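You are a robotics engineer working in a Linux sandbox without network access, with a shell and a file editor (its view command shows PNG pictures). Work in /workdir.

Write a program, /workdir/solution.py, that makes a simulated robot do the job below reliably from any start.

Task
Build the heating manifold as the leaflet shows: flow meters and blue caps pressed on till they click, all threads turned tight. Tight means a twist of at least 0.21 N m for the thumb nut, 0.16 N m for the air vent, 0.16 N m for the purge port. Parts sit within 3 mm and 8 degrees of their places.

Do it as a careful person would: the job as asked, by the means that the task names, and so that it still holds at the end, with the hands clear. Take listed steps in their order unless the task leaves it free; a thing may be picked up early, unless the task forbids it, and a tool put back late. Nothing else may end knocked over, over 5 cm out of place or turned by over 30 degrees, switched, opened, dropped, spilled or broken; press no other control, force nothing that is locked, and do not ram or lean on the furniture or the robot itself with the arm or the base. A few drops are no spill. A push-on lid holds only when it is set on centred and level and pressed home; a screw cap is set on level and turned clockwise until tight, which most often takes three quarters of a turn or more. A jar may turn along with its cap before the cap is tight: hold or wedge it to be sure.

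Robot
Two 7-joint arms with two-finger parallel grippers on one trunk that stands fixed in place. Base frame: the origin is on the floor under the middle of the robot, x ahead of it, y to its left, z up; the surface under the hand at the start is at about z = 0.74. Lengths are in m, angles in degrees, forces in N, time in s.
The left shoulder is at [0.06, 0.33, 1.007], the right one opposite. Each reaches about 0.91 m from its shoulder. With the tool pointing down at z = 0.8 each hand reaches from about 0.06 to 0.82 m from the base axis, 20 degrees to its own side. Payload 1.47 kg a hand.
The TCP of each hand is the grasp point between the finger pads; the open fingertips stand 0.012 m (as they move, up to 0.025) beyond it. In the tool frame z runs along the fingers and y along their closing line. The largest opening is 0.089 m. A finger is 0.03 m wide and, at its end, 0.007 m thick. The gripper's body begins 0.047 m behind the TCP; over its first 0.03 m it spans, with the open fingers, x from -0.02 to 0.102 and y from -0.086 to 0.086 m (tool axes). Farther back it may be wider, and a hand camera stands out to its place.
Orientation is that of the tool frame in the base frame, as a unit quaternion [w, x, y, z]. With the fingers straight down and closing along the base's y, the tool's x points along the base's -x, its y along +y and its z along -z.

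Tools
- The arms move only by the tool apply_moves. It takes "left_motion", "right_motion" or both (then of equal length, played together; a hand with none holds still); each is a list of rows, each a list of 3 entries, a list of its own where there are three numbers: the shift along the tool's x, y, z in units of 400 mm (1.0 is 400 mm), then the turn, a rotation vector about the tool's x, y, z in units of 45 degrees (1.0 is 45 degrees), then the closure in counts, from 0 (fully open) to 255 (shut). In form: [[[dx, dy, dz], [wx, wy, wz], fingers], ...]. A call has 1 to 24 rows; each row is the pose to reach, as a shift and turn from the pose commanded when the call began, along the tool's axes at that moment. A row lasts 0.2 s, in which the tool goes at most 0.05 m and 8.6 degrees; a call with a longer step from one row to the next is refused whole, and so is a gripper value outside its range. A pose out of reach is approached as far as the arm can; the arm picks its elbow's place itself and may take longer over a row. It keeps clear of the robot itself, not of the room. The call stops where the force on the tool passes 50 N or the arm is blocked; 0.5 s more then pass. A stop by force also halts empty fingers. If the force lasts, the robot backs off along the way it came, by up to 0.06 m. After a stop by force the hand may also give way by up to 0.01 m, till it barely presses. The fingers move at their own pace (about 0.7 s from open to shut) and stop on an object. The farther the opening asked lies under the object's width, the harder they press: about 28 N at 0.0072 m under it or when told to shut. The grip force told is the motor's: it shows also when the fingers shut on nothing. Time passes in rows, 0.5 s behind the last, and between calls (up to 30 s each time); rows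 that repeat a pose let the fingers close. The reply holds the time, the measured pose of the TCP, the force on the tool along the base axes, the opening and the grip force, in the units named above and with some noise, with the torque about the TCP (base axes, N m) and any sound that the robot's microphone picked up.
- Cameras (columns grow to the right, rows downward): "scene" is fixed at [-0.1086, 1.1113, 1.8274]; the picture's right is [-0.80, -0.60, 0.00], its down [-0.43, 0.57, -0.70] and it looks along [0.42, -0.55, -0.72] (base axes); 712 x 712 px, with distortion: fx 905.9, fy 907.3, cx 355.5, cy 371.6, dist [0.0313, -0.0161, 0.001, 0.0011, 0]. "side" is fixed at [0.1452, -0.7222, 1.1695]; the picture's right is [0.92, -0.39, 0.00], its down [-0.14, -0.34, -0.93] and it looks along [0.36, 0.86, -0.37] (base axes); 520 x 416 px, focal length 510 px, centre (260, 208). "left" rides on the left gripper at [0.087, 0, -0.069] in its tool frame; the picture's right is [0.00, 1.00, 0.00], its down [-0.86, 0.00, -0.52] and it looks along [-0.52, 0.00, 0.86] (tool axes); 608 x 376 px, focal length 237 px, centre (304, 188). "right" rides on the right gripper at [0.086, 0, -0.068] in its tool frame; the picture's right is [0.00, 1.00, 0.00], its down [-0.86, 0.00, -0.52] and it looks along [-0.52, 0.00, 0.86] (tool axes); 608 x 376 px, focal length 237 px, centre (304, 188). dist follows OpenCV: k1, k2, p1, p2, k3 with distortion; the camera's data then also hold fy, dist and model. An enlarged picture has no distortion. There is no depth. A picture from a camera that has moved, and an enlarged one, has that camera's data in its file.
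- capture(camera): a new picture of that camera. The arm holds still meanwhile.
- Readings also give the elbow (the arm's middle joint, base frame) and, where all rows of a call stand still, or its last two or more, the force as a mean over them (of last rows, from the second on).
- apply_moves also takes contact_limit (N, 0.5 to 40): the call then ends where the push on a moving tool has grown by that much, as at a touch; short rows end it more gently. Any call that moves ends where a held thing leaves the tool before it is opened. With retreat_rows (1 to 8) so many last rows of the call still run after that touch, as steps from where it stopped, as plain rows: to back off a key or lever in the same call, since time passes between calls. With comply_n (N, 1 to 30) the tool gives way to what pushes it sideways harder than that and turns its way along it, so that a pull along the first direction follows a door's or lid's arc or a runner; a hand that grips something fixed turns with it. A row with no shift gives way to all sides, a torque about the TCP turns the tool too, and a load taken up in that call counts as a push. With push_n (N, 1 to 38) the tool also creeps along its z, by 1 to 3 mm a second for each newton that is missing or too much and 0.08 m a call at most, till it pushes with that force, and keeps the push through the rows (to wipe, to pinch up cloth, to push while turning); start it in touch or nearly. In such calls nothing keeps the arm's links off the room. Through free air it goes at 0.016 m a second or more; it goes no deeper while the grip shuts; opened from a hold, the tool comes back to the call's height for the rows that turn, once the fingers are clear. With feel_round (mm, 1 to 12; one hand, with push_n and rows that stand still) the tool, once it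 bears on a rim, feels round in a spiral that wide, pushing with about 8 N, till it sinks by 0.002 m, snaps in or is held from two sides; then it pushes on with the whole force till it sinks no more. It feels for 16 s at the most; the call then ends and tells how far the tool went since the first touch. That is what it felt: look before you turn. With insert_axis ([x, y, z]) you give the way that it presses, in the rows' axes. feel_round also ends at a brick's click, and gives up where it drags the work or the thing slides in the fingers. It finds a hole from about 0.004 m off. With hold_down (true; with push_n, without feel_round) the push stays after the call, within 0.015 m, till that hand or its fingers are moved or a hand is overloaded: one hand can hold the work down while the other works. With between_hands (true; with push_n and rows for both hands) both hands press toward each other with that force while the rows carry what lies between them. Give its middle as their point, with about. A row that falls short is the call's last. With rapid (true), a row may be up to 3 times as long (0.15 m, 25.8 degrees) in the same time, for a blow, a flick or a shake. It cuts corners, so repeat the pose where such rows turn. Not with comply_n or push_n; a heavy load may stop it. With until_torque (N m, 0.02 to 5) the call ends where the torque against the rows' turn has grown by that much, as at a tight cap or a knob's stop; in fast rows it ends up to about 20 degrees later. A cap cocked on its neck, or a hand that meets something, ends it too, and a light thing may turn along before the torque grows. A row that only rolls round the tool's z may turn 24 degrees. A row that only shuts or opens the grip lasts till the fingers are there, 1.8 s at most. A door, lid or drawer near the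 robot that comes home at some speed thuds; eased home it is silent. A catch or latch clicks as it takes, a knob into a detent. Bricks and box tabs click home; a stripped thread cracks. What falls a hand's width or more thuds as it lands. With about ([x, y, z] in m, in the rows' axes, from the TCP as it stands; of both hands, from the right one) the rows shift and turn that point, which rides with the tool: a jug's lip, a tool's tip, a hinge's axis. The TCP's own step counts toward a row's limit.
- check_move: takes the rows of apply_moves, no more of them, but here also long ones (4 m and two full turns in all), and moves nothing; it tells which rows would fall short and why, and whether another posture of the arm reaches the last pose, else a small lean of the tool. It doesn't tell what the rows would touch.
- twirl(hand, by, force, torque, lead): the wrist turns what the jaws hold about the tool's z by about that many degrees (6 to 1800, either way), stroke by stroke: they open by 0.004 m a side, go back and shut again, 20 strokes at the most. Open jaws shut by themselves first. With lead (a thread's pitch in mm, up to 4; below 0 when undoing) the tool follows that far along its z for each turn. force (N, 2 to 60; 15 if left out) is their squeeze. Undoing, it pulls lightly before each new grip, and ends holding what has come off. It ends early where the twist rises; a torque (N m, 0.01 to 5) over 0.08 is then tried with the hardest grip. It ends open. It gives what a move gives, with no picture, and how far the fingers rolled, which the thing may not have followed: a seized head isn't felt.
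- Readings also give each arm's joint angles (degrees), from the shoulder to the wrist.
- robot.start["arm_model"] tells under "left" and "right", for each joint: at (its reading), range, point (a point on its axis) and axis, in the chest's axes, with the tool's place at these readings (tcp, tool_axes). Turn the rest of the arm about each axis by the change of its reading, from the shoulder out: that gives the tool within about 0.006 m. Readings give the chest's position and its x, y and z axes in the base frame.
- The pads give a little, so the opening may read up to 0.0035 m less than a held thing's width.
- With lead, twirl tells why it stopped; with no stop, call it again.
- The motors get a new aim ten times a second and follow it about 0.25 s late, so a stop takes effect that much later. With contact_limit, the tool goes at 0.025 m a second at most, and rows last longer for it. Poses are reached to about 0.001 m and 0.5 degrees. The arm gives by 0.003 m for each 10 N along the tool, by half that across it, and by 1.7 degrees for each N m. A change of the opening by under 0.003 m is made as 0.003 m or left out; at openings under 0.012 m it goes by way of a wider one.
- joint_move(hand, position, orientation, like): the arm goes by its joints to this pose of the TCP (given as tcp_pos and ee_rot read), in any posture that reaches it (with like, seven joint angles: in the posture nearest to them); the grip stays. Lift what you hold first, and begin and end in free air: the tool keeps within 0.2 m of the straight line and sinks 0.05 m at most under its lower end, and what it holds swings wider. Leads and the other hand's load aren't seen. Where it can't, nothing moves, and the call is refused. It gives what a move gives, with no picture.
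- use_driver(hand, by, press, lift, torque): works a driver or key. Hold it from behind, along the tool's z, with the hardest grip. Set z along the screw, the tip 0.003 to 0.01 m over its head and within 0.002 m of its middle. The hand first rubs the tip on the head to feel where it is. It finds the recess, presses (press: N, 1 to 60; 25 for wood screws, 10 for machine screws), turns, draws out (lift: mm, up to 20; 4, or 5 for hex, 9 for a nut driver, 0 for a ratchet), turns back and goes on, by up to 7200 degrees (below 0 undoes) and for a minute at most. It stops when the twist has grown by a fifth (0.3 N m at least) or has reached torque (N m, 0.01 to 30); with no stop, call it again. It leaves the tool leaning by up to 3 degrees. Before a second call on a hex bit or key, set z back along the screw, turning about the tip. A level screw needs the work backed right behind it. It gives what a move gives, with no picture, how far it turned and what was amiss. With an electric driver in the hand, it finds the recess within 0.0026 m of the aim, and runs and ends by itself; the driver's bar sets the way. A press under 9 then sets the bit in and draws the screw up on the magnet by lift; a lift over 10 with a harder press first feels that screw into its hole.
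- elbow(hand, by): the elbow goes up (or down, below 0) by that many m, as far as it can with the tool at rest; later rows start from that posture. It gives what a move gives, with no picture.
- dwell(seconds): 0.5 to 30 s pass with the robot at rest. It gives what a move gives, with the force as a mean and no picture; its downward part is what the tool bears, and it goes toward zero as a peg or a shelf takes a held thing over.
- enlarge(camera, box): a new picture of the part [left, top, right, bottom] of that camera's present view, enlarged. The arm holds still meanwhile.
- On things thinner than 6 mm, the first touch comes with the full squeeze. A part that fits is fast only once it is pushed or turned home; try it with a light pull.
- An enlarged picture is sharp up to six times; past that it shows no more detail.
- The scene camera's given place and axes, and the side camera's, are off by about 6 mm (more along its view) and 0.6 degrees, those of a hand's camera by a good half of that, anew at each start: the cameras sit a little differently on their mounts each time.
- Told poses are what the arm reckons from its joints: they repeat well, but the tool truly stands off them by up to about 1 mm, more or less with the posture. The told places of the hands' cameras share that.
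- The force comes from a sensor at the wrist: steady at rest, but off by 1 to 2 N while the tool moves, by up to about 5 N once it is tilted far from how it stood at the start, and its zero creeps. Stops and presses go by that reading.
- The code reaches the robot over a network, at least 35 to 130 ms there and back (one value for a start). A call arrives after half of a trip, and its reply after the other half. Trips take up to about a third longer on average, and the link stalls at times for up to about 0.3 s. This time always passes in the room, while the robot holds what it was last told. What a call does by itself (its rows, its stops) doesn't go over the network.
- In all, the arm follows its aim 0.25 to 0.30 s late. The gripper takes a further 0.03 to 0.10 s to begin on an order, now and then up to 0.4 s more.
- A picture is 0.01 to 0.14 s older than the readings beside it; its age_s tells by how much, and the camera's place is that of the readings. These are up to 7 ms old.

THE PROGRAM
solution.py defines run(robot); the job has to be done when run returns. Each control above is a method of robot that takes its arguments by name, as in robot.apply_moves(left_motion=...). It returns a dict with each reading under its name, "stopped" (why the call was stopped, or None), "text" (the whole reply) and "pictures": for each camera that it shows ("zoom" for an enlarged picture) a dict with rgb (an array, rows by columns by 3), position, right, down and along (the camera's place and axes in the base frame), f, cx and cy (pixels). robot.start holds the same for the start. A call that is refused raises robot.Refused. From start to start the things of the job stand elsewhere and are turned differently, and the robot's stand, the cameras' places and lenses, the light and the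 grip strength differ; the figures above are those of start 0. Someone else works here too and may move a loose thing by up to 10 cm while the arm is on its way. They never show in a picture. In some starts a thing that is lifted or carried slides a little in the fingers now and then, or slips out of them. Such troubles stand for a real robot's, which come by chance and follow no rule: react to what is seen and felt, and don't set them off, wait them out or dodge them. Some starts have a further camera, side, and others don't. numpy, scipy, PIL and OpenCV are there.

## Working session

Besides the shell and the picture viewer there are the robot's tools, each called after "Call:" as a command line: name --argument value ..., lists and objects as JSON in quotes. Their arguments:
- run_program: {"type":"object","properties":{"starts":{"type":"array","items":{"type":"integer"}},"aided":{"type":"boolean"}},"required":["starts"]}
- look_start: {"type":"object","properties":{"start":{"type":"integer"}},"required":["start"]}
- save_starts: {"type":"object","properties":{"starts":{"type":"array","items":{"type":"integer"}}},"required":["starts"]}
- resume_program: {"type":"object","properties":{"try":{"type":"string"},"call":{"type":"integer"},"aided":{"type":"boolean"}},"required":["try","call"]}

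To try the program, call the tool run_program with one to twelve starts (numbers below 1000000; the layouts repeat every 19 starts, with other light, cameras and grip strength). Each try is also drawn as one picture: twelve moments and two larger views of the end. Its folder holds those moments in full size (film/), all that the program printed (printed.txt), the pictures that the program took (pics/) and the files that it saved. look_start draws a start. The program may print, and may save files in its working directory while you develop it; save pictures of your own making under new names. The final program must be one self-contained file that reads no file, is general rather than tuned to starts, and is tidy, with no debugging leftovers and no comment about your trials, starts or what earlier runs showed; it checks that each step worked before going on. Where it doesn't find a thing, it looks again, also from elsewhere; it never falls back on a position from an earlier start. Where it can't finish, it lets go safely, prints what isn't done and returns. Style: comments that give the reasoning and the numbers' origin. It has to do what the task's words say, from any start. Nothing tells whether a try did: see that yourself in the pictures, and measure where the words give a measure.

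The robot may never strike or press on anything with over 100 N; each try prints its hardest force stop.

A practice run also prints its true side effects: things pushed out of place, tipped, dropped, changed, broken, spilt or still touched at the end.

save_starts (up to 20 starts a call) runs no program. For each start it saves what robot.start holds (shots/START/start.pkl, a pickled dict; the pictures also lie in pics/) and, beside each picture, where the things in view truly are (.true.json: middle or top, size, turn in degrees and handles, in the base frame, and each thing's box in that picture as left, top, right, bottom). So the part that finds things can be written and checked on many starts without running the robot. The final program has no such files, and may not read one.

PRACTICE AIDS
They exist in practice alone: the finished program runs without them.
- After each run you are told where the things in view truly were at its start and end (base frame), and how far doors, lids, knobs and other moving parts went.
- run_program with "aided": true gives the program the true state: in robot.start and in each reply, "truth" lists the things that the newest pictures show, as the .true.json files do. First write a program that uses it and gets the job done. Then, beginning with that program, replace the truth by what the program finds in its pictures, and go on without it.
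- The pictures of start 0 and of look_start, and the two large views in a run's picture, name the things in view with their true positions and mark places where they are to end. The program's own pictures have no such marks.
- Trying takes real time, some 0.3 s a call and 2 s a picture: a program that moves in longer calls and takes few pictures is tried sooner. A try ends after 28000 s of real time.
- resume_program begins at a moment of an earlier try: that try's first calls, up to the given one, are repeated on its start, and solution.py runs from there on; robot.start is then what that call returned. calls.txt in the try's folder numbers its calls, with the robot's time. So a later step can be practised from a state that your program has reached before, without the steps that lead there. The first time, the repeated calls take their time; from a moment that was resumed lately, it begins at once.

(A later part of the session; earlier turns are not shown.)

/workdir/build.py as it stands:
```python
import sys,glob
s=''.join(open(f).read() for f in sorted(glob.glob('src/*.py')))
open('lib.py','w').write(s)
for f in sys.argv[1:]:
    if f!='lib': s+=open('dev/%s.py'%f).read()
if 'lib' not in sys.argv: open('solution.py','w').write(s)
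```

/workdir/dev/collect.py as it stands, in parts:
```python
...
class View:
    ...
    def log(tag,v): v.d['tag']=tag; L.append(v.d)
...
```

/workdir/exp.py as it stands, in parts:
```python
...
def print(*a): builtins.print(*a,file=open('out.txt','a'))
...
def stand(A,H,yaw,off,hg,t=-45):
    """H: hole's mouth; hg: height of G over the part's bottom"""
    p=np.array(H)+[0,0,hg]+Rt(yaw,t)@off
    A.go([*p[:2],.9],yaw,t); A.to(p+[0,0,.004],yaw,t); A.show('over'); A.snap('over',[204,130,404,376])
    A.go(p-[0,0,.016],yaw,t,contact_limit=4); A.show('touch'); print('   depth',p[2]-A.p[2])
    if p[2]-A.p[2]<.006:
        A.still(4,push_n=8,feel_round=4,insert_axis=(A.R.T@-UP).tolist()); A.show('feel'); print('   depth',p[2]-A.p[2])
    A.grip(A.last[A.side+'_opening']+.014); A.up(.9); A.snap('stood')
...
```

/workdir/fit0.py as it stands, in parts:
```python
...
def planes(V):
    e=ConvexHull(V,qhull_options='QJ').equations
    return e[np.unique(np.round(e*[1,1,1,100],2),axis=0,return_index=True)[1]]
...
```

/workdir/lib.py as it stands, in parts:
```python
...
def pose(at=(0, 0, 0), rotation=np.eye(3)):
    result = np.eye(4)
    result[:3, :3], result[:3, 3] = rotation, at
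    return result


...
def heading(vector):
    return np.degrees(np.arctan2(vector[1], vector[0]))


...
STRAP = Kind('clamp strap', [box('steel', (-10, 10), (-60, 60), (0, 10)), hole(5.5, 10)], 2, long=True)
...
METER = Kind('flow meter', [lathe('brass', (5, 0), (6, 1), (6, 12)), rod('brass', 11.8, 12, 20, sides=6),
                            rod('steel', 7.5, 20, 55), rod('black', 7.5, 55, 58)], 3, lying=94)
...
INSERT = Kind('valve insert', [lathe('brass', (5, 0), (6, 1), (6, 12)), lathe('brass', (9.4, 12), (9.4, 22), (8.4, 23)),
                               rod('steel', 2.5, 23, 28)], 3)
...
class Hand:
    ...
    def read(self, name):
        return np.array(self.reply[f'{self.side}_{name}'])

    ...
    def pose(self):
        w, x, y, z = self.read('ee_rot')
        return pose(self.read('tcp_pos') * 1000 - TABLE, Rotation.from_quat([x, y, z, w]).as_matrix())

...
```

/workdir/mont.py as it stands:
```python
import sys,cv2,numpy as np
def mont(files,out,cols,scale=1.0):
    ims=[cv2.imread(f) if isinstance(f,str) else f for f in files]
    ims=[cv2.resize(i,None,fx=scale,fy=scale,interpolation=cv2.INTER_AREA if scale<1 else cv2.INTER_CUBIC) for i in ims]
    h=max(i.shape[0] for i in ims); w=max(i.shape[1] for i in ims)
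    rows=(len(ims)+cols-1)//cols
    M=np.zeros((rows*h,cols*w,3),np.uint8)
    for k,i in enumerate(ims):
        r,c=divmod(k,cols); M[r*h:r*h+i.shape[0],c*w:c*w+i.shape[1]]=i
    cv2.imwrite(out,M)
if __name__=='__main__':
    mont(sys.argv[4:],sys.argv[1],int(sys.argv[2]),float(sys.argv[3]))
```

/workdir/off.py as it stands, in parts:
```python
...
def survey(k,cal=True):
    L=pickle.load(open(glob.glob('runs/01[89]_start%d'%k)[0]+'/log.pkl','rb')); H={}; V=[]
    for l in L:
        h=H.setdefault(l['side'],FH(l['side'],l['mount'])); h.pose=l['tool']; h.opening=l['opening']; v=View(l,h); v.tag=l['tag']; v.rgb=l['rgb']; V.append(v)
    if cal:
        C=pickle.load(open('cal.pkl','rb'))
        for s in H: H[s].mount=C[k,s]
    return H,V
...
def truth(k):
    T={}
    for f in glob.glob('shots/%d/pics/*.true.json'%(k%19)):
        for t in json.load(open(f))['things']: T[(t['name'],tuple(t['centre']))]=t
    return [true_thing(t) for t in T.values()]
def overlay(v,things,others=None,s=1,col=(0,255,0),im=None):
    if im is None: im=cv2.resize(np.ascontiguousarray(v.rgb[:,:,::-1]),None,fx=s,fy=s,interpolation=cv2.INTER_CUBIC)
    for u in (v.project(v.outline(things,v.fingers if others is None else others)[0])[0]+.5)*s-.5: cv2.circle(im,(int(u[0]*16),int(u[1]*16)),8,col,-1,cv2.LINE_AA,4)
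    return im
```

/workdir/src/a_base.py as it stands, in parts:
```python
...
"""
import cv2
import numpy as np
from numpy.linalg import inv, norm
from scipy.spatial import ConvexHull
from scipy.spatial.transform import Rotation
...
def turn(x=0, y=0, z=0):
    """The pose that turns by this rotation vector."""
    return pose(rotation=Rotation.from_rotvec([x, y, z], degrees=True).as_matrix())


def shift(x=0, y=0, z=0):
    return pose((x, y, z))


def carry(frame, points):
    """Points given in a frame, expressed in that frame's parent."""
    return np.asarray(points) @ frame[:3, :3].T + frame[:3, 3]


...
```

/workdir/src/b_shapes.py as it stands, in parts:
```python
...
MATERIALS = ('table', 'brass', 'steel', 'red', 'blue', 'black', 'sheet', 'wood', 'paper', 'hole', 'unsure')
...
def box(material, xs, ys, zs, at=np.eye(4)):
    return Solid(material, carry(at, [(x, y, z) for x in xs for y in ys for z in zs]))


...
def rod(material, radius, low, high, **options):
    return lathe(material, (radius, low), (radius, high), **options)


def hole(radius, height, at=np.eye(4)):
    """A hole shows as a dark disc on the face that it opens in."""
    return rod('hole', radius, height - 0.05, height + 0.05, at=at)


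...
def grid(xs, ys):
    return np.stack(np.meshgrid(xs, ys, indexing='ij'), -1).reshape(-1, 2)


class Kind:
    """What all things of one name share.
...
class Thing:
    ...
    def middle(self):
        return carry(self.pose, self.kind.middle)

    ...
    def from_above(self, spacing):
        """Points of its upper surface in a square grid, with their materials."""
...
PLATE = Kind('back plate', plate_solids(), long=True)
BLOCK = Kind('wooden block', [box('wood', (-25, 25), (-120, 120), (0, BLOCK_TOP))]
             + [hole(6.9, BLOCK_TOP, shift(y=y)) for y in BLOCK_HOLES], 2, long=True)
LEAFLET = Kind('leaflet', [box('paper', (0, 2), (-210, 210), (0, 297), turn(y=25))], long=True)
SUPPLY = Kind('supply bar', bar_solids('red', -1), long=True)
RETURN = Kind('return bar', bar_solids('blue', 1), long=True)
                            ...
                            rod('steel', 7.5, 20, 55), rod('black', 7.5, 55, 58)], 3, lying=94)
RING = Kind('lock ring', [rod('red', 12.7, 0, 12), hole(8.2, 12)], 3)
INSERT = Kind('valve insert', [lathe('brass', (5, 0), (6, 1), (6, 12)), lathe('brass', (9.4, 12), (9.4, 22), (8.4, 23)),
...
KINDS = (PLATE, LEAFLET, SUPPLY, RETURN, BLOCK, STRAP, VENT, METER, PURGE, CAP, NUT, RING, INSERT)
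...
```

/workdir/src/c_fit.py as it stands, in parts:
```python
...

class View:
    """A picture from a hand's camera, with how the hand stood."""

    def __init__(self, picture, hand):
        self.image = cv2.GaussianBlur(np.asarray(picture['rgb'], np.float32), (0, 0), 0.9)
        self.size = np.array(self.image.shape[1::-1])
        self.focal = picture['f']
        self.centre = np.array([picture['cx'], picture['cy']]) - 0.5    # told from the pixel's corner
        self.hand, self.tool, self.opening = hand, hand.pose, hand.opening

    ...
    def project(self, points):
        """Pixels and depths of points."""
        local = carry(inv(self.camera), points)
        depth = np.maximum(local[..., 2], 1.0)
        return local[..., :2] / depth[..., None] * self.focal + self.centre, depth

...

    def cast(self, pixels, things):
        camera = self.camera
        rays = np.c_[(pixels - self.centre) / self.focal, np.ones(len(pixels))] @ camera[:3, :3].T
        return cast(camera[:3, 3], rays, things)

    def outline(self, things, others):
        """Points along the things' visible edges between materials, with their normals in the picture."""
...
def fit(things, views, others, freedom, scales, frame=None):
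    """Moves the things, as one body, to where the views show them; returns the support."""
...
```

View /workdir/v/a.png

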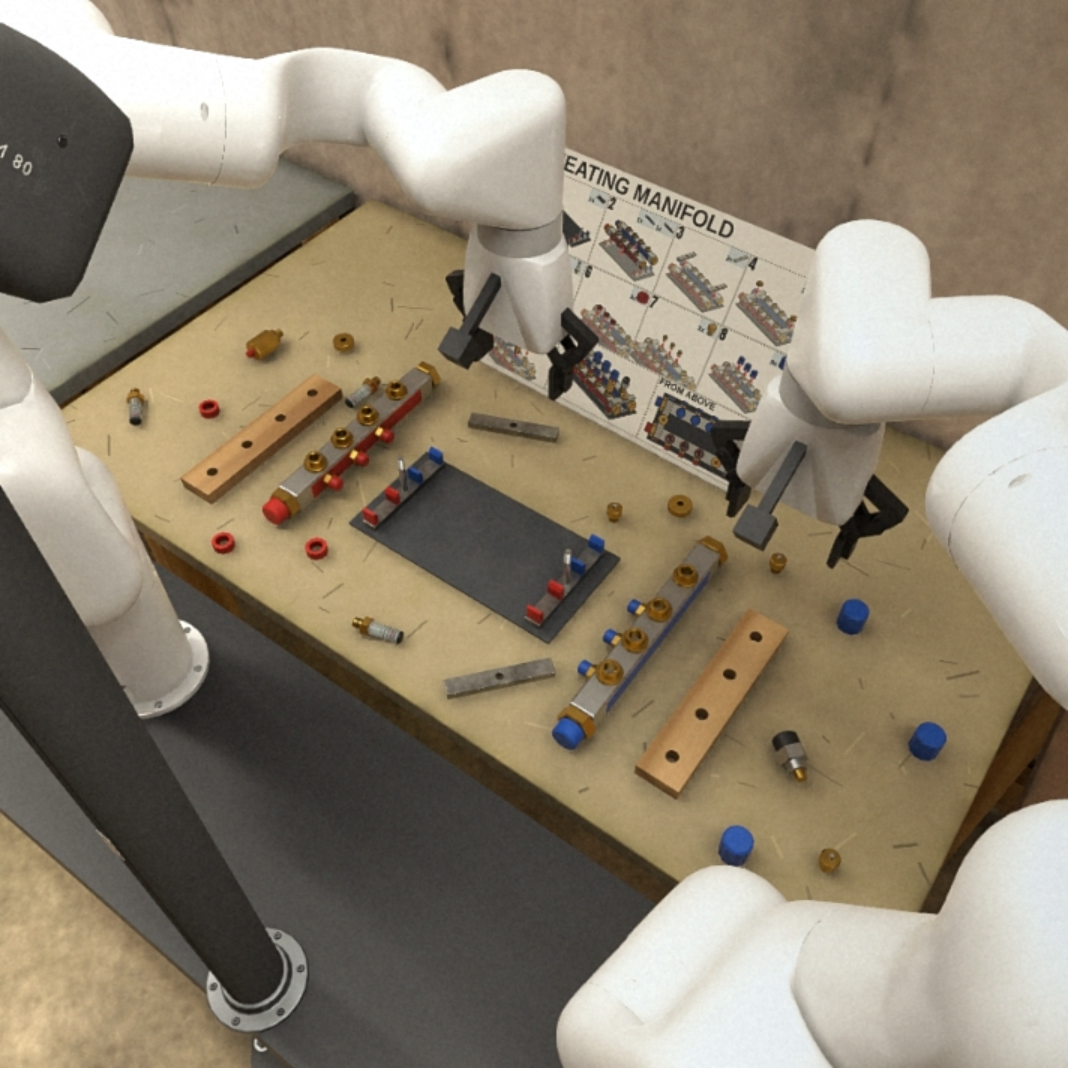

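```bash
cd /workdir && python3 - <<'E'
s=open('src/b_shapes.py').read()
s=s.replace("LEAFLET = Kind('leaflet', [box('paper', (0, 2), (-210, 210), (0, 297), turn(y=25))], long=True)",
"""LEAFLET = Kind('leaflet', [box('paper', (0, 2), (-209, 209), (0, 297), turn(y=31)),
                           box('unsure', (0, 195), (-209, 209), (0, 2))], long=True)""")
open('src/b_shapes.py','w').write(s)
s=open('src/a_base.py').read()
s=s.replace('import cv2\n','from functools import cached_property\n\nimport cv2\n')
open('src/a_base.py','w').write(s)
s=open('src/c_fit.py').read()
s=s.replace('''class View:
''','''# How each material shows, measured against the table's colour in the same picture: the mean and
# spread of log(red / green), log(blue / green) and log brightness.  Metal has shade and glare.
COLOURS = (
    ('table', (0.0, 0.0, 0.0), (0.017, 0.025, 0.11)),
    ('table', (0.01, -0.02, -0.3), (0.02, 0.035, 0.17)),
    ('wood', (0.085, -0.06, 0.0), (0.035, 0.04, 0.15)),
    ('wood', (0.14, -0.17, -0.3), (0.04, 0.07, 0.2)),
    ('brass', (0.15, -0.55, -0.6), (0.08, 0.2, 0.35)),
    ('brass', (-0.05, -0.25, 0.1), (0.06, 0.15, 0.17)),
    ('brass', (-0.11, 0.1, 0.32), (0.03, 0.12, 0.1)),
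    ('steel', (-0.11, 0.22, 0.25), (0.03, 0.05, 0.17)),
    ('steel', (-0.07, 0.16, -0.2), (0.04, 0.06, 0.25)),
    ('sheet', (-0.11, 0.235, -0.5), (0.02, 0.025, 0.15)),
    ('red', (0.75, 0.05, -0.7), (0.28, 0.12, 0.35)),
    ('blue', (-0.4, 0.7, -0.6), (0.18, 0.17, 0.35)),
    ('black', (-0.08, 0.18, -1.2), (0.06, 0.1, 0.4)),
    ('hole', (0.1, -0.2, -0.9), (0.15, 0.35, 0.5)),
    ('paper', (-0.08, 0.15, 0.25), (0.04, 0.08, 0.18)))


def tint(colours):
    logs = np.log(np.asarray(colours, np.float32) + 10)     # the 10 calms the grain of dark pixels
    return np.stack([logs[..., 0] - logs[..., 1], logs[..., 2] - logs[..., 1], logs.mean(-1)], -1)


def commonest(tints, guess, widths):
    """The peak of the tints next to a guess; the guess stands where few are near it."""
    peak = guess
    for width in widths:
        weights = np.exp(-0.5 * (((tints - peak) / (width * np.array([0.02, 0.03, 0.2]))) ** 2).sum(1))
        prior = 0.01 * len(tints)
        peak = (weights @ tints + prior * guess) / (weights.sum() + prior)
    return peak


class View:
''')
s=s.replace('''    def cast(self, pixels, things):''','''    def cover(self, things, margin=0):
        """For each material, the pixels that solids of it cover, hidden or not."""
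        masks = np.zeros((len(MATERIALS), *self.image.shape[:2]), np.uint8)
        for thing in things:
            for solid in thing.kind.solids:
                pixels, depth = self.project(carry(thing.pose, solid.corners))
                if depth.min() > 5:
                    hull = cv2.convexHull(pixels.astype(np.int32))
                    cv2.fillConvexPoly(masks[solid.material], hull, 1)
                    cv2.polylines(masks[solid.material], [hull], True, 1, int(2 * margin * self.focal / depth.mean()) + 1)
        return masks

    @cached_property
    def likeness(self):
        """For each material, whether each pixel could show it (0 to 1): within 20 to 1 of the likeliest."""
        tints = tint(self.image)
        tints -= commonest(tints[::4, ::4].reshape(-1, 3), self.hand.table_tint, (2, 1.5, 1, 1)).astype(np.float32)
        logs = np.full((len(MATERIALS), *tints.shape[:2]), -99, np.float32)
        for material, mean, spread in COLOURS:
            squares = (((tints - np.float32(mean)) / np.float32(spread)) ** 2).sum(2)
            index = MATERIALS.index(material)
            logs[index] = np.maximum(logs[index], -6.5 * np.log1p(squares / 10) - np.log(spread).sum())
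        return 1 / (1 + np.exp(np.minimum(logs.max(0) - logs - 3, 30)))

    def cast(self, pixels, things):''')
open('src/c_fit.py','w').write(s)
E
cat > src/c_search.py <<'E'


# ------------------------------------------------------------ finding things

def look_down(view, images, spots, height):
    """The values of the view's images at these spots of a level plane; zero outside the picture."""
    pixels, _ = view.project(np.concatenate([spots, np.full((*spots.shape[:2], 1), height)], 2))
    return [cv2.remap(image, np.clip(pixels, -9, 9999).astype(np.float32), None, cv2.INTER_LINEAR) for image in images]


def plan(outline, cell):
    """The spots of a grid over an outline, and which of them lie inside it."""
    low, high = outline.min(0), outline.max(0)
    spots = np.stack(np.meshgrid(*(np.arange(low[i], high[i], cell) for i in (0, 1)), indexing='ij'), -1)
    inside = np.zeros(spots.shape[:2], np.uint8)
    cv2.fillConvexPoly(inside, ((outline - low) / cell).astype(np.int32)[:, ::-1].copy(), 1)
    return spots, inside > 0


def find_table(views):
    """The table top's outline: the hull of the largest patch of its colour ahead of the robot's stand."""
    spots, _ = plan(np.array([(180, -900), (1100, -900), (1100, 1200), (180, 1200)]), 5)
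    votes = sum(look_down(view, [(view.likeness[0] - 0.5) * ~view.cover(view.fingers, 2).any(0)], spots, 0)[0]
                for view in views)
    bare = cv2.morphologyEx((votes > 0.1).astype(np.uint8), cv2.MORPH_OPEN, np.ones((3, 3)))
    _, labels, sizes, _ = cv2.connectedComponentsWithStats(cv2.erode(bare, np.ones((3, 3))), connectivity=4)
    areas = sizes[1:, cv2.CC_STAT_AREA]
    patch = spots[np.isin(labels, 1 + np.flatnonzero(areas > 0.3 * areas.max()))]
    return cv2.convexHull(patch.astype(np.float32))[:, 0]


def unexplained(view, known):
    """For each pixel, how far the known things leave it open (0 to 1)."""
    masks = view.cover(known, 1.5)
    explained = (masks * view.likeness).max(0)
    printed = masks[[MATERIALS.index('paper'), MATERIALS.index('unsure')]].any(0)
    return cv2.erode(1 - explained, np.ones((2, 2))) * ~(printed | view.cover(view.fingers, 1).any(0))


def suspects(kind, views, openness, outline):
    """Poses at which the kind's upper surface would have the colours that the views show, best first."""
    cell = float(np.clip(kind.radius / 25, 2.5, 6))
    spots, inside = plan(outline, cell)
    layers, found = {}, []

    def layer(material, height):
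        if (material, height) not in layers:
            sums = sum(np.array(look_down(view, [(view.likeness[material] - 0.5) * weight, weight], spots, height))
                       for view, weight in zip(views, openness))
            layers[material, height] = 2 * sums[0] / (sums[1] + 0.2)
        return layers[material, height]

    for name, rest in kind.rests.items():
        points, materials = Thing(kind, rest).from_above(cell)
        keep = materials != MATERIALS.index('unsure')
        points, materials = points[keep], materials[keep]
        # Rare materials count for more, since they tell which way round a thing is.
        weights = np.bincount(materials)[materials] ** -0.5
        chosen = np.searchsorted(np.cumsum(weights), (np.arange(80) + 0.5) / 80 * weights.sum())
        keys = [(materials[i], round(points[i, 2] / 2 / cell) * 2 * cell) for i in chosen]
        names = sorted(set(keys))
        border = int(kind.radius / cell * 2) + 2
        maps = np.pad([layer(*key) for key in names], ((0, 0), (border, border), (border, border)))
        rows, columns = np.nonzero(inside & (ndimage.maximum_filter(maps.max(0), 5) > 0.3)[border:-border, border:-border])
        if not len(rows):
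            continue
        starts = np.ravel_multi_index((0 * rows, rows + border, columns + border), maps.shape)
        strides = np.array(maps.strides) // maps.itemsize
        round_ = name != 'lying' and not kind.long
        yaws = [0] if round_ else np.arange(0, 360, 6 if kind.long else 15)
        scores = np.zeros((len(yaws), len(rows)), np.float32)
        for row, yaw in zip(scores, yaws):
            offsets = np.c_[[names.index(key) for key in keys], np.round(carry(turn(z=yaw), points[chosen])[:, :2] / cell)]
            for offset in offsets.astype(int) @ strides:
                row += maps.ravel()[starts + offset] / len(chosen)
        best = scores.max(0)
        for _ in range(kind.count + 2):
            peak = best.argmax()
            if best[peak] < 0.1:
                break
            at = spots[rows[peak], columns[peak]]
            found.append((best[peak], Thing(kind, shift(*at) @ turn(z=yaws[scores[:, peak].argmax()]) @ rest)))
            best[norm(spots[rows, columns] - at, axis=1) < min(kind.radius, 40)] = -1
    return [thing for _, thing in sorted(found, key=lambda pair: -pair[0])]


def agreement(thing, views, others):
    """How well the views' colours agree with the thing, on it and just round it (0 to 1), and how much of it shows."""
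    others = [other for other in others if other is not thing
              and norm(other.middle - thing.middle) < other.kind.radius + thing.kind.radius + 150]
    hits, counts, shown = np.zeros(2), np.zeros(2), 0
    for view in views:
        pixels, depth = view.project(thing.corners)
        if depth.min() < 10 or not view.inside(pixels).any():
            continue
        step = max(np.ptp(pixels, axis=0).max() / 50, 1)
        rim = int(np.ceil(4 * view.focal / depth.mean() / step))
        low, high = pixels.min(0) - rim * step, pixels.max(0) + rim * step
        xs, ys = np.arange(low[0], high[0], step), np.arange(low[1], high[1], step)
        pixels = grid(xs, ys).round()
        reach, _, material = view.cast(pixels, [thing])
        before, _, behind = view.cast(pixels, others + view.fingers)
        on = np.isfinite(reach) & (material != MATERIALS.index('unsure'))
        around = ndimage.binary_dilation(on.reshape(len(xs), -1), iterations=rim).ravel() & np.isinf(reach)
        around &= behind != MATERIALS.index('unsure')
        front = on & (reach < before) & view.inside(pixels)
        shown = max(shown, front.sum() / max(on.sum(), 1))
        for index, (part, expected) in enumerate(((front, material), (around & view.inside(pixels), behind))):
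            columns, rows = pixels[part].astype(int).T
            hits[index] += view.likeness[expected[part], rows, columns].sum()
            counts[index] += part.sum()
    return np.prod(hits / np.maximum(counts, 1)), shown


def settle(thing, views, others, play=6):
    """Fits a thing that rests on a level surface, from at most about play mm off."""
    views = [view for view in views if view.inside(view.project(thing.corners)[0]).any()]
    others = [other for other in others if other is not thing
              and norm(other.middle - thing.middle) < other.kind.radius + thing.kind.radius + 150]
    scales = [scale for scale in (8, 4, 2, 1, 0.5) if scale <= play * 0.7]
    return fit([thing], views, others, (play, play, 0, 0, 0, play), scales)


def find(kinds, views, known, outline):
    """Adds to known the things of these kinds that it lacks and the views show, the surest first."""
    def wanted(kind):
        return sum(thing.kind is kind for thing in known) < kind.count

    kinds = [kind for kind in kinds if wanted(kind)]
    openness = [unexplained(view, known) for view in views] if kinds else []
    judged = []
    for kind in kinds:
        for thing in suspects(kind, views, openness, outline):
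            if agreement(thing, views, known)[0] > 0.2:
                support = settle(thing, views, known, 12 if kind.long else 6)
                colour, shown = agreement(thing, views, known)
                judged.append((colour * support * min(shown / 0.6, 1), thing, colour, support, shown))
    new = []
    for sureness, thing, *rest in sorted(judged, key=lambda pair: -pair[0]):
        thing.dbg=(sureness,*rest)
        if sureness > SURE and wanted(thing.kind) and not any(overlap(thing, other) for other in known):
            known.append(thing)
            new.append(thing)
        elif not any(overlap(thing, other) for other in known): REJ.append(thing)
    return new
SURE=.25
REJ=[]

def overlap(one, other):
    """Whether two things would take up the same room."""
    for thing, holder in ((one, other), (other, one)):
        middles = carry(inv(holder.pose) @ thing.pose, [solid.middle for solid in thing.kind.solids])
        if any((middles @ solid.planes[:, :3].T + solid.planes[:, 3]).max(1).min() < 2 for solid in holder.kind.solids):
            return True
    return False
E
sed -i 's/^from scipy.spatial import ConvexHull/from scipy import ndimage\nfrom scipy.spatial import ConvexHull/' src/a_base.py
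cat >> off.py <<'E'
def settint(H,V):
    for h in H.values():
        h.table_tint=commonest(np.vstack([tint(v.image[::4,::4]).reshape(-1,3) for v in V if v.hand is h and v.tag=='survey']),tint((200,175,130)),(5,4,3,2,1.5,1,1))
E
cat > t12.py <<'E'
from off import *
for k in map(int,sys.argv[1:]):
    H,V=survey(k); settint(H,V); S=[v for v in V if v.tag=='survey']; T=truth(k); t0=time.time(); REJ.clear()
    O=find_table(S); K=[]; t1=time.time()
    find([PLATE,LEAFLET,SUPPLY,RETURN,BLOCK],S,K,O); t2=time.time(); find(KINDS,S,K,O)
    print(k,len(K),O.min(0),O.max(0),'%.1f %.1f %.1f'%(t1-t0,t2-t1,time.time()-t2))
    for t in K+[None]+REJ:
        if t is None: print('rej'); continue
        e=[norm(o.middle-t.middle) for o in T if o.kind is t.kind]
        print('  ',t.kind.name,t.middle.round(),np.array(t.dbg),round(min(e),1) if e else '')
    ims=[overlay(v,K) for v in S]
    cv2.imwrite('v/s.png',np.vstack([np.hstack(ims[i:i+3]+[ims[0]*0]*(3-len(ims[i:i+3]))) for i in (0,3,6)]))
E
python3 t12.py 3
```

```text
3 13 [ 180. -680.] [905. 840.] 1.1 2.4 5.6
   back plate [414. 145.  37.] [0.59 0.81 0.72 1.  ] 1.2
   return bar [409. -89.  24.] [0.55 0.76 0.72 0.8 ] 1.6
   supply bar [450. 373.  24.] [0.5  0.67 0.75 0.68] 2.0
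   valve insert [538.  38.  14.] [0.66 0.81 0.82 1.  ] 1.0
   thumb nut [598. -20.   7.] [0.64 0.76 0.83 1.  ] 1.1
   thumb nut [583. 525.   7.] [0.64 0.76 0.84 1.  ] 0.6
   clamp strap [590. 231.   5.] [0.59 0.74 0.8  1.  ] 1.8
   air vent [512. 607.  15.] [0.56 0.77 0.73 1.  ] 
   valve cap [ 251. -286.   16.] [0.53 0.64 0.83 1.  ] 315.2
   valve cap [ 465. -391.   15.] [0.52 0.62 0.83 1.  ] 161.4
   valve cap [ 564. -263.   15.] [0.51 0.62 0.82 1.  ] 1.4
   clamp strap [271.  13.   5.] [0.47 0.6  0.78 1.  ] 1.2
   purge port [ 878. -462.   13.] [0.35 0.63 0.55 0.92] 
rej
   leaflet [827. 170. 128.] [0.03 0.14 0.24 0.85] 
   purge port [878. 750.  13.] [0.25 0.56 0.45 0.98] 
   purge port [ 845. -449.   24.] [0.21 0.5  0.42 1.  ] 
   purge port [843. 746.  24.] [0.18 0.44 0.41 1.  ] 
   air vent [768. 744.  15.] [0.17 0.35 0.49 1.  ] 
   air vent [ 766. -456.   15.] [0.15 0.29 0.53 1.  ] 
   lock ring [ 877. -498.    6.] [0.12 0.28 0.42 1.  ] 989.6
   thumb nut [ 751. -458.    7.] [0.1  0.27 0.38 1.  ] 464.0
   air vent [ 329. -454.   32.] [0.07 0.18 0.39 1.  ] 
   air vent [ 365. -454.   32.] [0.06 0.16 0.36 1.  ] 
   thumb nut [ 356. -465.    7.] [0.05 0.14 0.39 1.  ] 506.8
   leaflet [827. 170. 128.] [0.03 0.14 0.24 0.85] 
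```

```bash
cd /workdir && cat > t13.py <<'E'
from off import *
ims=[]
for k in range(19):
    H,V=survey(k); settint(H,V); S=[v for v in V if v.tag=='survey']
    spots, _ = plan(np.array([(100, -900), (1100, -900), (1100, 1200), (100, 1200)]), 5)
    votes = sum(look_down(view, [(view.likeness[0] - 0.5) * ~view.cover(view.fingers, 2).any(0)], spots, 0)[0] for view in S)
    ims.append(cv2.cvtColor(np.clip(128+votes*200,0,255).astype(np.uint8)[::-1,::-1],cv2.COLOR_GRAY2BGR))
mont(ims,'v/a.png',4)
H,V=survey(3); settint(H,V); S=[v for v in V if v.tag=='survey']
mont([np.ascontiguousarray(v.rgb[:,:,::-1]) if m<0 else cv2.cvtColor((v.likeness[m]*255).astype(np.uint8),cv2.COLOR_GRAY2BGR) for v in (S[0],S[6]) for m in (-1,0,1,2,3,7,8,9)],'v/b.png',4,.7)
E
python3 t13.py
```

```text
(no output)
```

View /workdir/v/a.png

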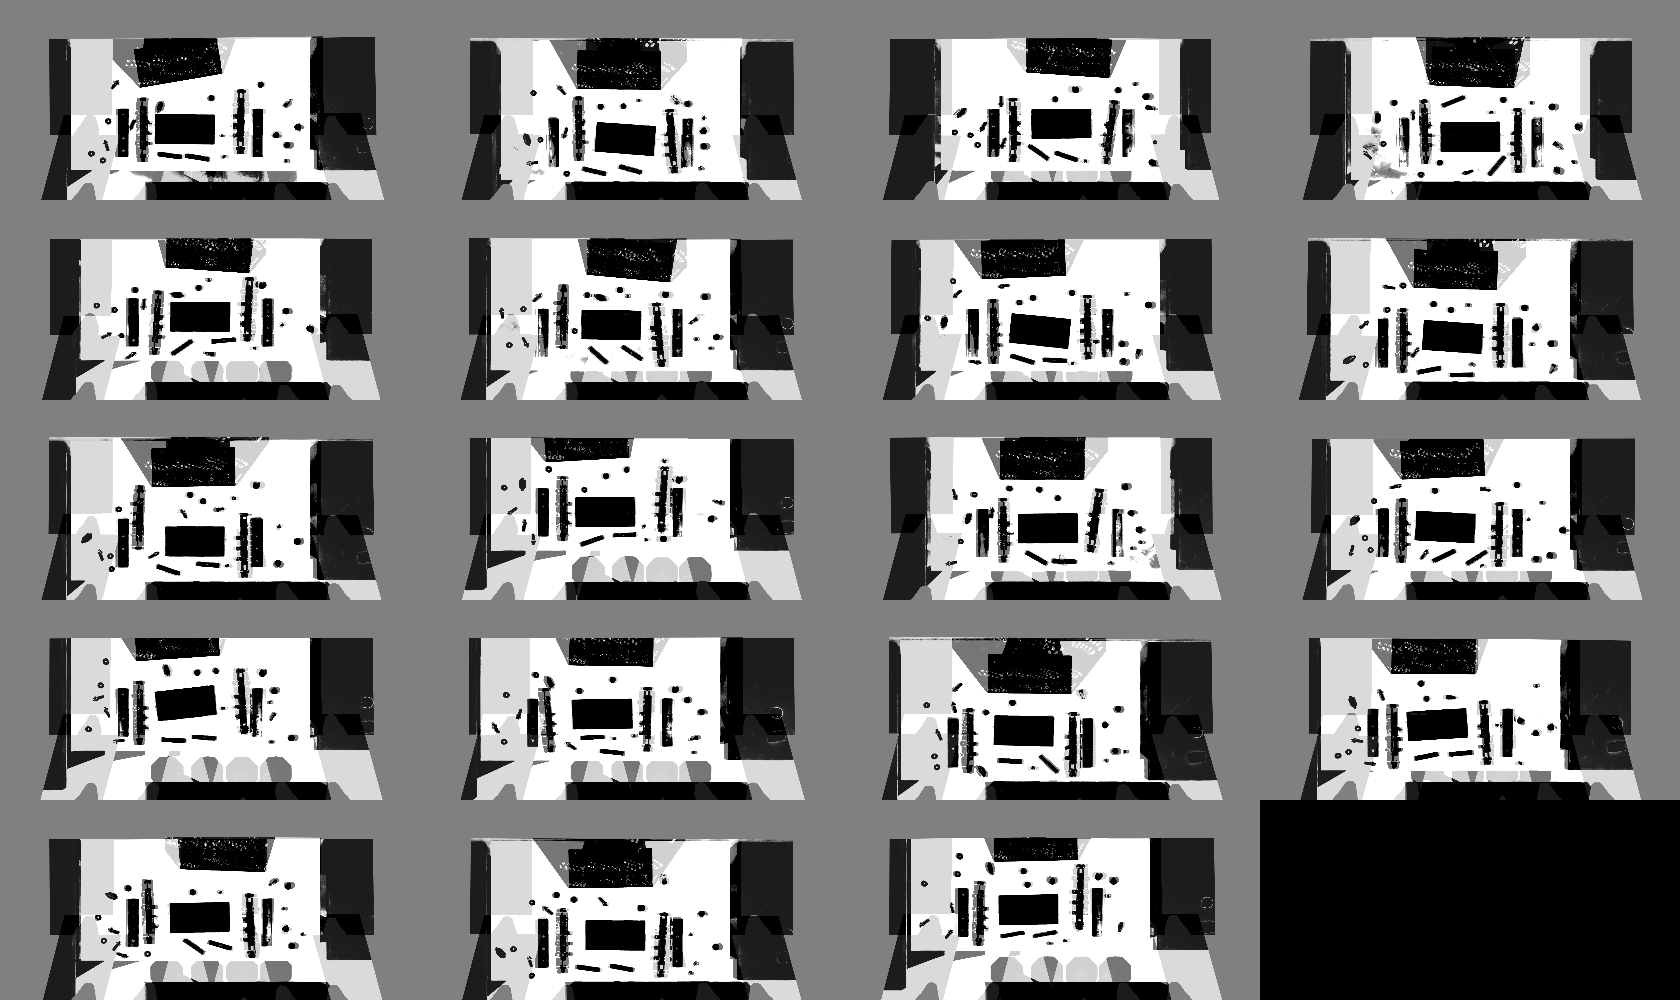

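View /workdir/v/b.png

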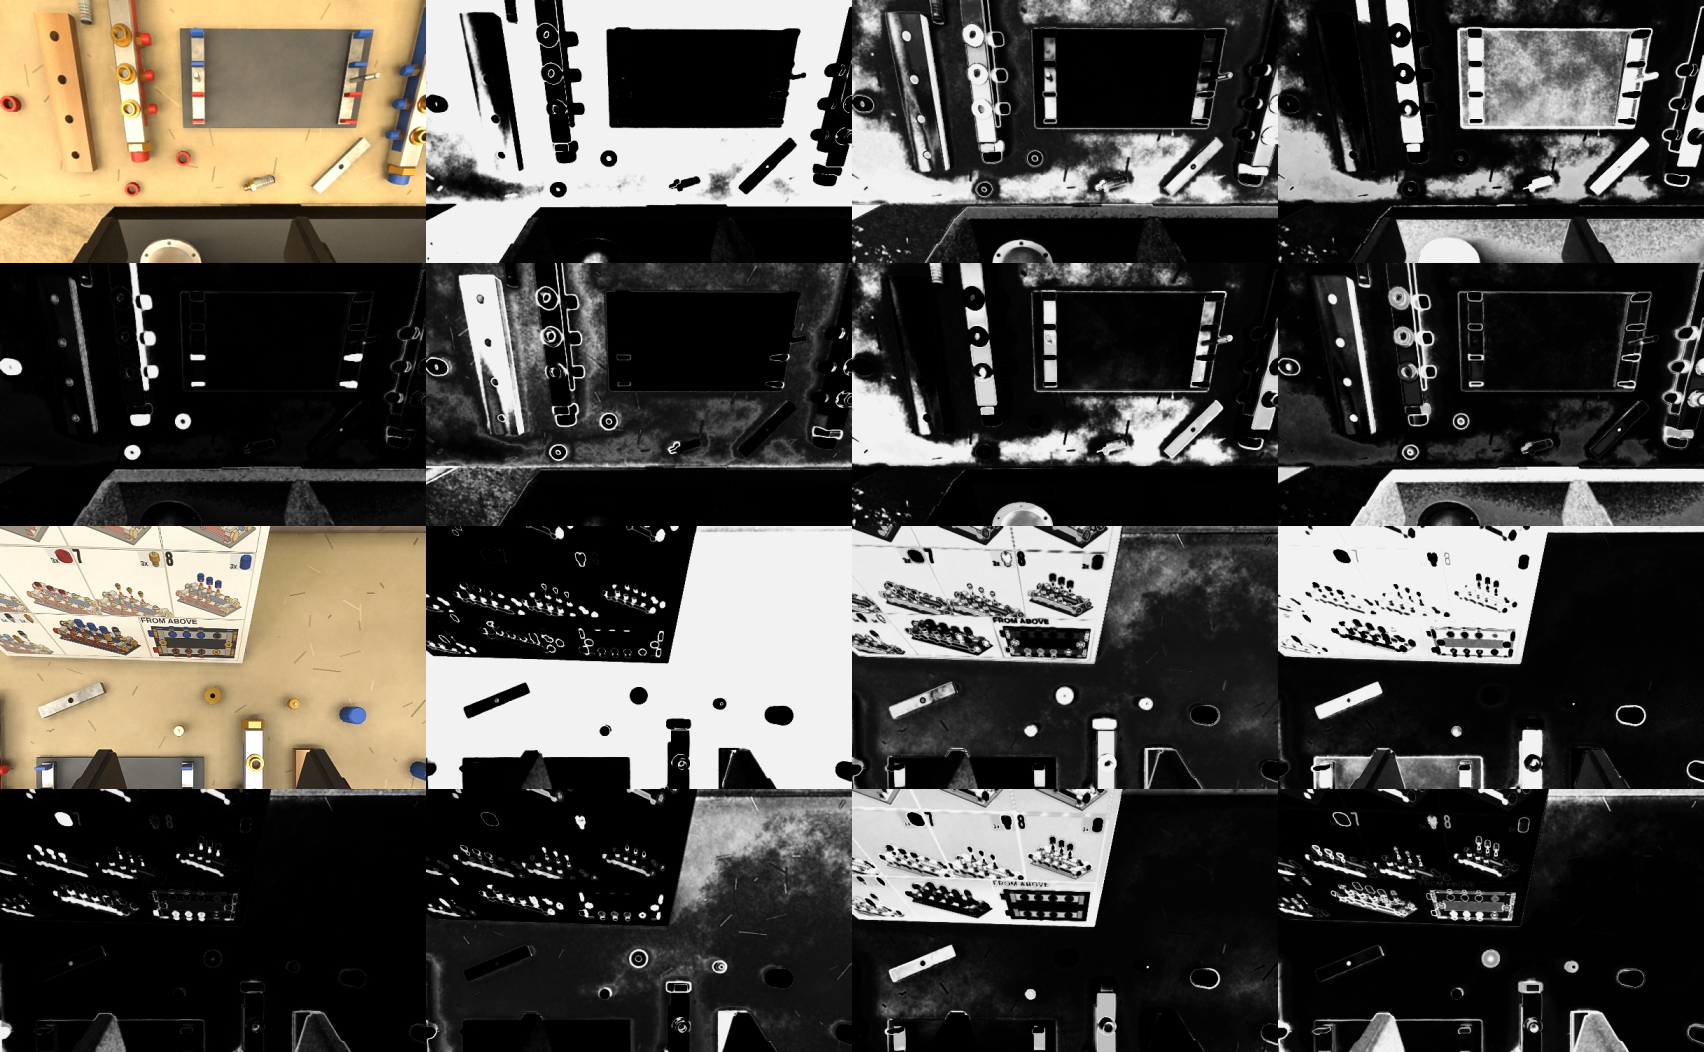

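```bash
cd /workdir && python3 - <<'E'
import re
def sub(f,a,b):
    s=open(f).read(); assert a in s,(f,a); open(f,'w').write(s.replace(a,b))
sub('src/c_fit.py',"logs.mean(-1)], -1)","logs[..., 1]], -1)")
sub('src/c_fit.py','''        tints = tint(self.image)
        tints -= commonest(tints[::4, ::4].reshape(-1, 3), self.hand.table_tint, (2, 1.5, 1, 1)).astype(np.float32)
''','''        tints, clipped = tint(self.image), self.image[..., 0] > CLIPPED
        tints -= commonest(tints[~clipped][::16], self.hand.table_tint, (2, 1.5, 1, 1)).astype(np.float32)
''')
sub('src/c_fit.py','''            squares = (((tints - np.float32(mean)) / np.float32(spread)) ** 2).sum(2)
''','''            gaps = (tints - np.float32(mean)) / np.float32(spread)
            gaps[..., 0] *= ~clipped | (gaps[..., 0] > 0)       # a clipped pixel may be redder than it shows
            squares = (gaps ** 2).sum(2)
''')
sub('src/c_fit.py','''        return 1 / (1 + np.exp(np.minimum(logs.max(0) - logs - 3, 30)))''',
'''        likeness = 1 / (1 + np.exp(np.minimum(logs.max(0) - logs - 3, 30)))
        likeness[MATERIALS.index('hole')].clip(0.5, out=likeness[MATERIALS.index('hole')])     # or what lies under it
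        return likeness''')
sub('src/c_fit.py','''

def tint(''','''CLIPPED = 240


def tint(''')
sub('src/c_fit.py',"prior = 0.01 * len(tints)","prior = 0.01 * len(tints) + 1")
sub('src/b_shapes.py',"hole(8.2, 12)], 3)","rod('unsure', 8.2, 11.9, 12.1)], 3)")
sub('src/c_search.py','''    """The table top's outline: the hull of the largest patch of its colour ahead of the robot's stand."""
    spots, _ = plan(np.array([(180, -900), (1100, -900), (1100, 1200), (180, 1200)]), 5)''',
'''    """The table top's outline: the hull of the large patches of its colour.

    The floor has that colour too, so the near end is not looked for: the outline is drawn on
    to the robot's own stand, which ends at x = 180.
    """
    spots, _ = plan(np.array([(400, -900), (1100, -900), (1100, 1200), (400, 1200)]), 5)''')
sub('src/c_search.py',"    return cv2.convexHull(patch.astype(np.float32))[:, 0]","    return cv2.convexHull(np.vstack([patch, patch - (220, 0)]).astype(np.float32))[:, 0]")
sub('off.py',"tint(v.image[::4,::4]).reshape(-1,3)","tint(v.image[v.image[...,0]<CLIPPED][::16])")
E
python3 t12.py 3 0
```

```text
3 14 [ 180. -530.] [900. 940.] 1.2 2.5 5.1
   wooden block [ 384. -189.    9.] [0.74 0.88 0.85 1.  ] 
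   return bar [409. -89.  24.] [0.54 0.75 0.72 0.8 ] 1.6
   back plate [414. 145.  37.] [0.45 0.62 0.72 1.  ] 1.2
   wooden block [384. 480.   9.] [0.35 0.43 0.82 1.  ] 
   supply bar [450. 373.  24.] [0.26 0.34 0.75 0.68] 2.0
   thumb nut [598. -20.   7.] [0.55 0.66 0.83 1.  ] 1.1
   valve cap [ 251. -286.   16.] [0.53 0.64 0.83 1.  ] 315.2
   valve cap [ 465. -391.   15.] [0.52 0.62 0.83 1.  ] 161.4
   valve cap [ 564. -263.   15.] [0.51 0.62 0.82 1.  ] 1.4
   clamp strap [271.  13.   5.] [0.48 0.61 0.78 1.  ] 1.2
   lock ring [286. 297.   6.] [0.36 0.43 0.83 1.  ] 1.1
   purge port [ 879. -462.   13.] [0.35 0.64 0.55 0.9 ] 
   lock ring [378. 579.   6.] [0.33 0.39 0.84 1.  ] 1.1
   lock ring [227. 393.   6.] [0.3  0.36 0.82 1.  ] 0.8
rej
   thumb nut [583. 525.   7.] [0.23 0.27 0.84 1.  ] 0.6
   purge port [ 845. -449.   24.] [0.21 0.5  0.42 1.  ] 
   air vent [512. 607.  15.] [0.19 0.26 0.73 1.  ] 
   thumb nut [ 751. -459.    7.] [0.1  0.27 0.38 1.  ] 464.2
   flow meter [ 798. -443.   29.] [0.09 0.24 0.36 1.  ] 820.8
   air vent [413. 597.  15.] [0.08 0.3  0.25 1.  ] 
   air vent [ 329. -454.   32.] [0.07 0.18 0.39 1.  ] 
0 13 [ 180. -350.] [910. 840.] 1.1 2.3 3.8
   wooden block [434. -90.   9.] [0.71 0.87 0.82 0.84] 
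   wooden block [434. 579.   9.] [0.65 0.82 0.79 0.79] 
   back plate [451. 273.  37.] [0.58 0.84 0.69 0.96] 0.7
   supply bar [459. 480.  24.] [0.51 0.73 0.69 0.62] 1.8
   return bar [497.  -7.  24.] [0.49 0.7  0.7  0.69] 2.5
   thumb nut [ 672. -105.    7.] [0.62 0.77 0.81 1.  ] 1.1
   thumb nut [606. 140.   7.] [0.58 0.74 0.78 1.  ] 0.9
   valve cap [ 421. -184.   15.] [0.52 0.65 0.8  1.  ] 113.2
   lock ring [330. 737.   6.] [0.51 0.63 0.81 1.  ] 1.0
   valve cap [ 462. -289.   15.] [0.49 0.63 0.78 1.  ] 1.7
   valve cap [ 372. -238.   15.] [0.49 0.63 0.78 1.  ] 105.4
   lock ring [297. 681.   6.] [0.49 0.59 0.83 1.  ] 0.5
   lock ring [491. 654.   6.] [0.48 0.6  0.81 1.  ] 1.0
rej
```

```bash
cd /workdir && cat > t14.py <<'E'
from off import *
for k in (3,0):
    H,V=survey(k); settint(H,V); S=[v for v in V if v.tag=='survey']; T=truth(k); O=find_table(S)
    print([h.table_tint for h in H.values()])
    for t in T: print(t.kind.name,t.middle.round(),np.array(agreement(t,S,T)))
    K=[t for t in T if t.kind in(PLATE,SUPPLY,RETURN)]
    op=[unexplained(v,K) for v in S]
    for kind in (LEAFLET,INSERT,METER,STRAP):
        for t in suspects(kind,S,op,O): print('  s',kind.name,t.middle.round(),round(heading(t.pose[:3,0])),np.array(agreement(t,S,K)))
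E
python3 t14.py
```

```text
[array([ 0.14, -0.3 ,  5.17]), array([ 0.13, -0.28,  5.24])]
back plate [415. 145.  37.] [0.62 1.  ]
supply bar [452. 374.  24.] [0.32 0.68]
return bar [411. -90.  24.] [0.69 0.79]
clamp strap [592. 230.   5.] [0.5 1. ]
clamp strap [272.  12.   5.] [0.59 1.  ]
lock ring [379. 579.   6.] [0.35 1.  ]
valve insert [ 290. -365.   14.] [0.74 1.  ]
lock ring [287. 297.   6.] [0.4 1. ]
valve insert [539.  38.  14.] [0.66 1.  ]
lock ring [228. 393.   6.] [0.34 1.  ]
valve insert [ 585. -160.   14.] [0.73 1.  ]
thumb nut [584. 525.   7.] [0.26 1.  ]
thumb nut [599. -20.   7.] [0.66 1.  ]
flow meter [240. 159.  10.] [0.67 1.  ]
valve cap [ 565. -264.   16.] [0.59 1.  ]
flow meter [322. 659.  10.] [0.06 1.  ]
  s leaflet [828. 136. 128.] 174 [0.05 0.62]
  s leaflet [822. 178. 128.] 180 [0.14 0.73]
  s leaflet [822.  88. 128.] 180 [0.11 0.52]
  s valve insert [832. 188.  14.] 0 [0.06 1.  ]
  s valve insert [812. 188.  14.] 0 [0.09 1.  ]
  s valve insert [870. 190.  14.] 0 [0.1 1. ]
  s valve insert [802.  48.  14.] 0 [0. 1.]
  s valve insert [802.  70.  14.] 0 [0. 1.]
  s flow meter [808.  35.  10.] 90 [0.06 1.  ]
  s flow meter [870. 165.  10.] 180 [0.06 1.  ]
  s flow meter [850. 140.  10.] 165 [0.03 1.  ]
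  s flow meter [872.  90.  10.] 165 [0.06 0.99]
  s flow meter [722. -30.  10.] 60 [0.13 1.  ]
  s flow meter [678. 745.  29.] 0 [0.15 1.  ]
  s flow meter [ 852. -495.   29.] 0 [0.07 1.  ]
  s flow meter [418. 742.  29.] 0 [0.12 1.  ]
  s flow meter [ 798. -440.   29.] 0 [0.25 1.  ]
  s flow meter [635. 742.  29.] 0 [0.12 1.  ]
  s clamp strap [270.  12.   5.] -132 [0.59 1.  ]
  s clamp strap [812.  22.   5.] -156 [0.09 1.  ]
  s clamp strap [810.  75.   5.] -6 [0.05 1.  ]
  s clamp strap [845.  55.   5.] -48 [0.14 1.  ]
[array([ 0.11, -0.28,  5.09]), array([ 0.13, -0.26,  5.11])]
back plate [452. 273.  37.] [0.8  0.92]
supply bar [461. 480.  24.] [0.71 0.63]
return bar [500.  -8.  24.] [0.68 0.72]
clamp strap [322. 348.   5.] [0.62 1.  ]
clamp strap [312. 210.   5.] [0.63 1.  ]
lock ring [297. 681.   6.] [0.61 1.  ]
valve insert [ 298. -233.   14.] [0.68 1.  ]
lock ring [330. 738.   6.] [0.63 1.  ]
valve insert [317.  72.  14.] [0.68 1.  ]
lock ring [491. 655.   6.] [0.6 1. ]
valve insert [421.  87.  14.] [0.69 1.  ]
thumb nut [607. 140.   7.] [0.73 1.  ]
thumb nut [ 673. -105.    7.] [0.75 1.  ]
flow meter [672. 620.  10.] [0.62 1.  ]
valve cap [ 464. -289.   16.] [0.57 1.  ]
flow meter [369. 663.  10.] [0.77 1.  ]
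  s leaflet [846. 280. 128.] -174 [0.15 0.77]
  s leaflet [846. 322. 128.] -174 [0.11 0.69]
  s leaflet [846. 364. 128.] -168 [0.06 0.5 ]
  s valve insert [862. 270.  14.] 0 [0.04 1.  ]
  s valve insert [842. 305.  14.] 0 [0. 1.]
  s valve insert [870. 255.  14.] 0 [0.03 1.  ]
  s valve insert [865. 285.  14.] 0 [0. 1.]
  s valve insert [842. 290.  14.] 0 [0. 1.]
  s flow meter [792. 135.  10.] 0 [0.04 1.  ]
  s flow meter [810. 425.  10.] 30 [0.07 1.  ]
  s flow meter [860. 452.  10.] -90 [0.05 1.  ]
  s flow meter [828. 300.  10.] 0 [0.11 1.  ]
  s flow meter [798. 458.  10.] -15 [0.03 1.  ]
  s flow meter [235. 825.  29.] 0 [0.02 1.  ]
  s flow meter [485. 830.  29.] 0 [0.16 1.  ]
  s flow meter [748. 830.  29.] 0 [0.16 1.  ]
  s flow meter [792. 830.  29.] 0 [0.15 1.  ]
  s flow meter [835. 830.  29.] 0 [0.17 1.  ]
  s clamp strap [840. 138.   5.] 120 [0.04 1.  ]
  s clamp strap [855. 250.   5.] 168 [0.05 1.  ]
  s clamp strap [788. 408.   5.] 138 [0.06 1.  ]
  s clamp strap [755. 480.   5.] 66 [0.09 1.  ]
```

```bash
cd /workdir && cat > t15.py <<'E'
from off import *
D=pickle.load(open('col.pkl','rb'))
for k in (3,1,10,0):
  for s in ('left','right'):
    P=np.vstack([d[3][d[5]&(d[4]==0)] for d in D if d[0]==k and d[1]==s]); f=tint(P); P=P[(f[:,1]<-.15)&(f[:,1]>-.45)]
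    print(k,s,[ (g,tuple(np.median(tint(P[abs(P[:,1]-g)<3]),0)[:2].round(2)),int(np.median(P[abs(P[:,1]-g)<3,0]))) for g in range(140,250,15) if (abs(P[:,1]-g)<3).sum()>50])
E
python3 t15.py | sed 's/np.float32//g'
```

```text
3 left [(140, ((0.2), (-0.4)), 171), (155, ((0.19), (-0.41)), 190), (170, ((0.19), (-0.4)), 208), (185, ((0.19), (-0.4)), 226), (200, ((0.19), (-0.39)), 243), (215, ((0.16), (-0.39)), 254), (230, ((0.1), (-0.38)), 254), (245, ((0.04), (-0.38)), 254)]
3 right [(140, ((0.13), (-0.28)), 161), (155, ((0.14), (-0.29)), 179), (170, ((0.14), (-0.28)), 196), (185, ((0.13), (-0.27)), 212), (200, ((0.13), (-0.27)), 228), (215, ((0.11), (-0.26)), 241)]
1 left [(140, ((0.23), (-0.32)), 178), (155, ((0.22), (-0.31)), 196), (170, ((0.22), (-0.3)), 214), (185, ((0.21), (-0.3)), 231), (200, ((0.21), (-0.3)), 247), (215, ((0.16), (-0.29)), 254), (230, ((0.11), (-0.28)), 254)]
1 right [(140, ((0.14), (-0.29)), 162), (155, ((0.14), (-0.29)), 180), (170, ((0.14), (-0.29)), 197), (185, ((0.14), (-0.28)), 213), (200, ((0.13), (-0.28)), 228), (215, ((0.12), (-0.28)), 243)]
10 left [(140, ((0.13), (-0.28)), 160), (155, ((0.13), (-0.29)), 177), (170, ((0.12), (-0.28)), 193), (185, ((0.12), (-0.27)), 210), (200, ((0.12), (-0.26)), 225), (215, ((0.12), (-0.26)), 243), (230, ((0.1), (-0.26)), 254), (245, ((0.03), (-0.27)), 251)]
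10 right [(140, ((0.13), (-0.29)), 161), (155, ((0.13), (-0.28)), 177), (170, ((0.13), (-0.29)), 194), (185, ((0.13), (-0.28)), 211), (200, ((0.13), (-0.28)), 228), (215, ((0.13), (-0.27)), 245), (230, ((0.1), (-0.27)), 254), (245, ((0.04), (-0.28)), 254)]
0 left [(140, ((0.12), (-0.29)), 158), (155, ((0.11), (-0.28)), 175), (170, ((0.11), (-0.28)), 190), (185, ((0.1), (-0.27)), 205), (200, ((0.09), (-0.27)), 218)]
0 right [(140, ((0.13), (-0.26)), 160), (155, ((0.13), (-0.25)), 177), (170, ((0.12), (-0.25)), 193), (185, ((0.13), (-0.25)), 210), (200, ((0.12), (-0.24)), 227)]
```

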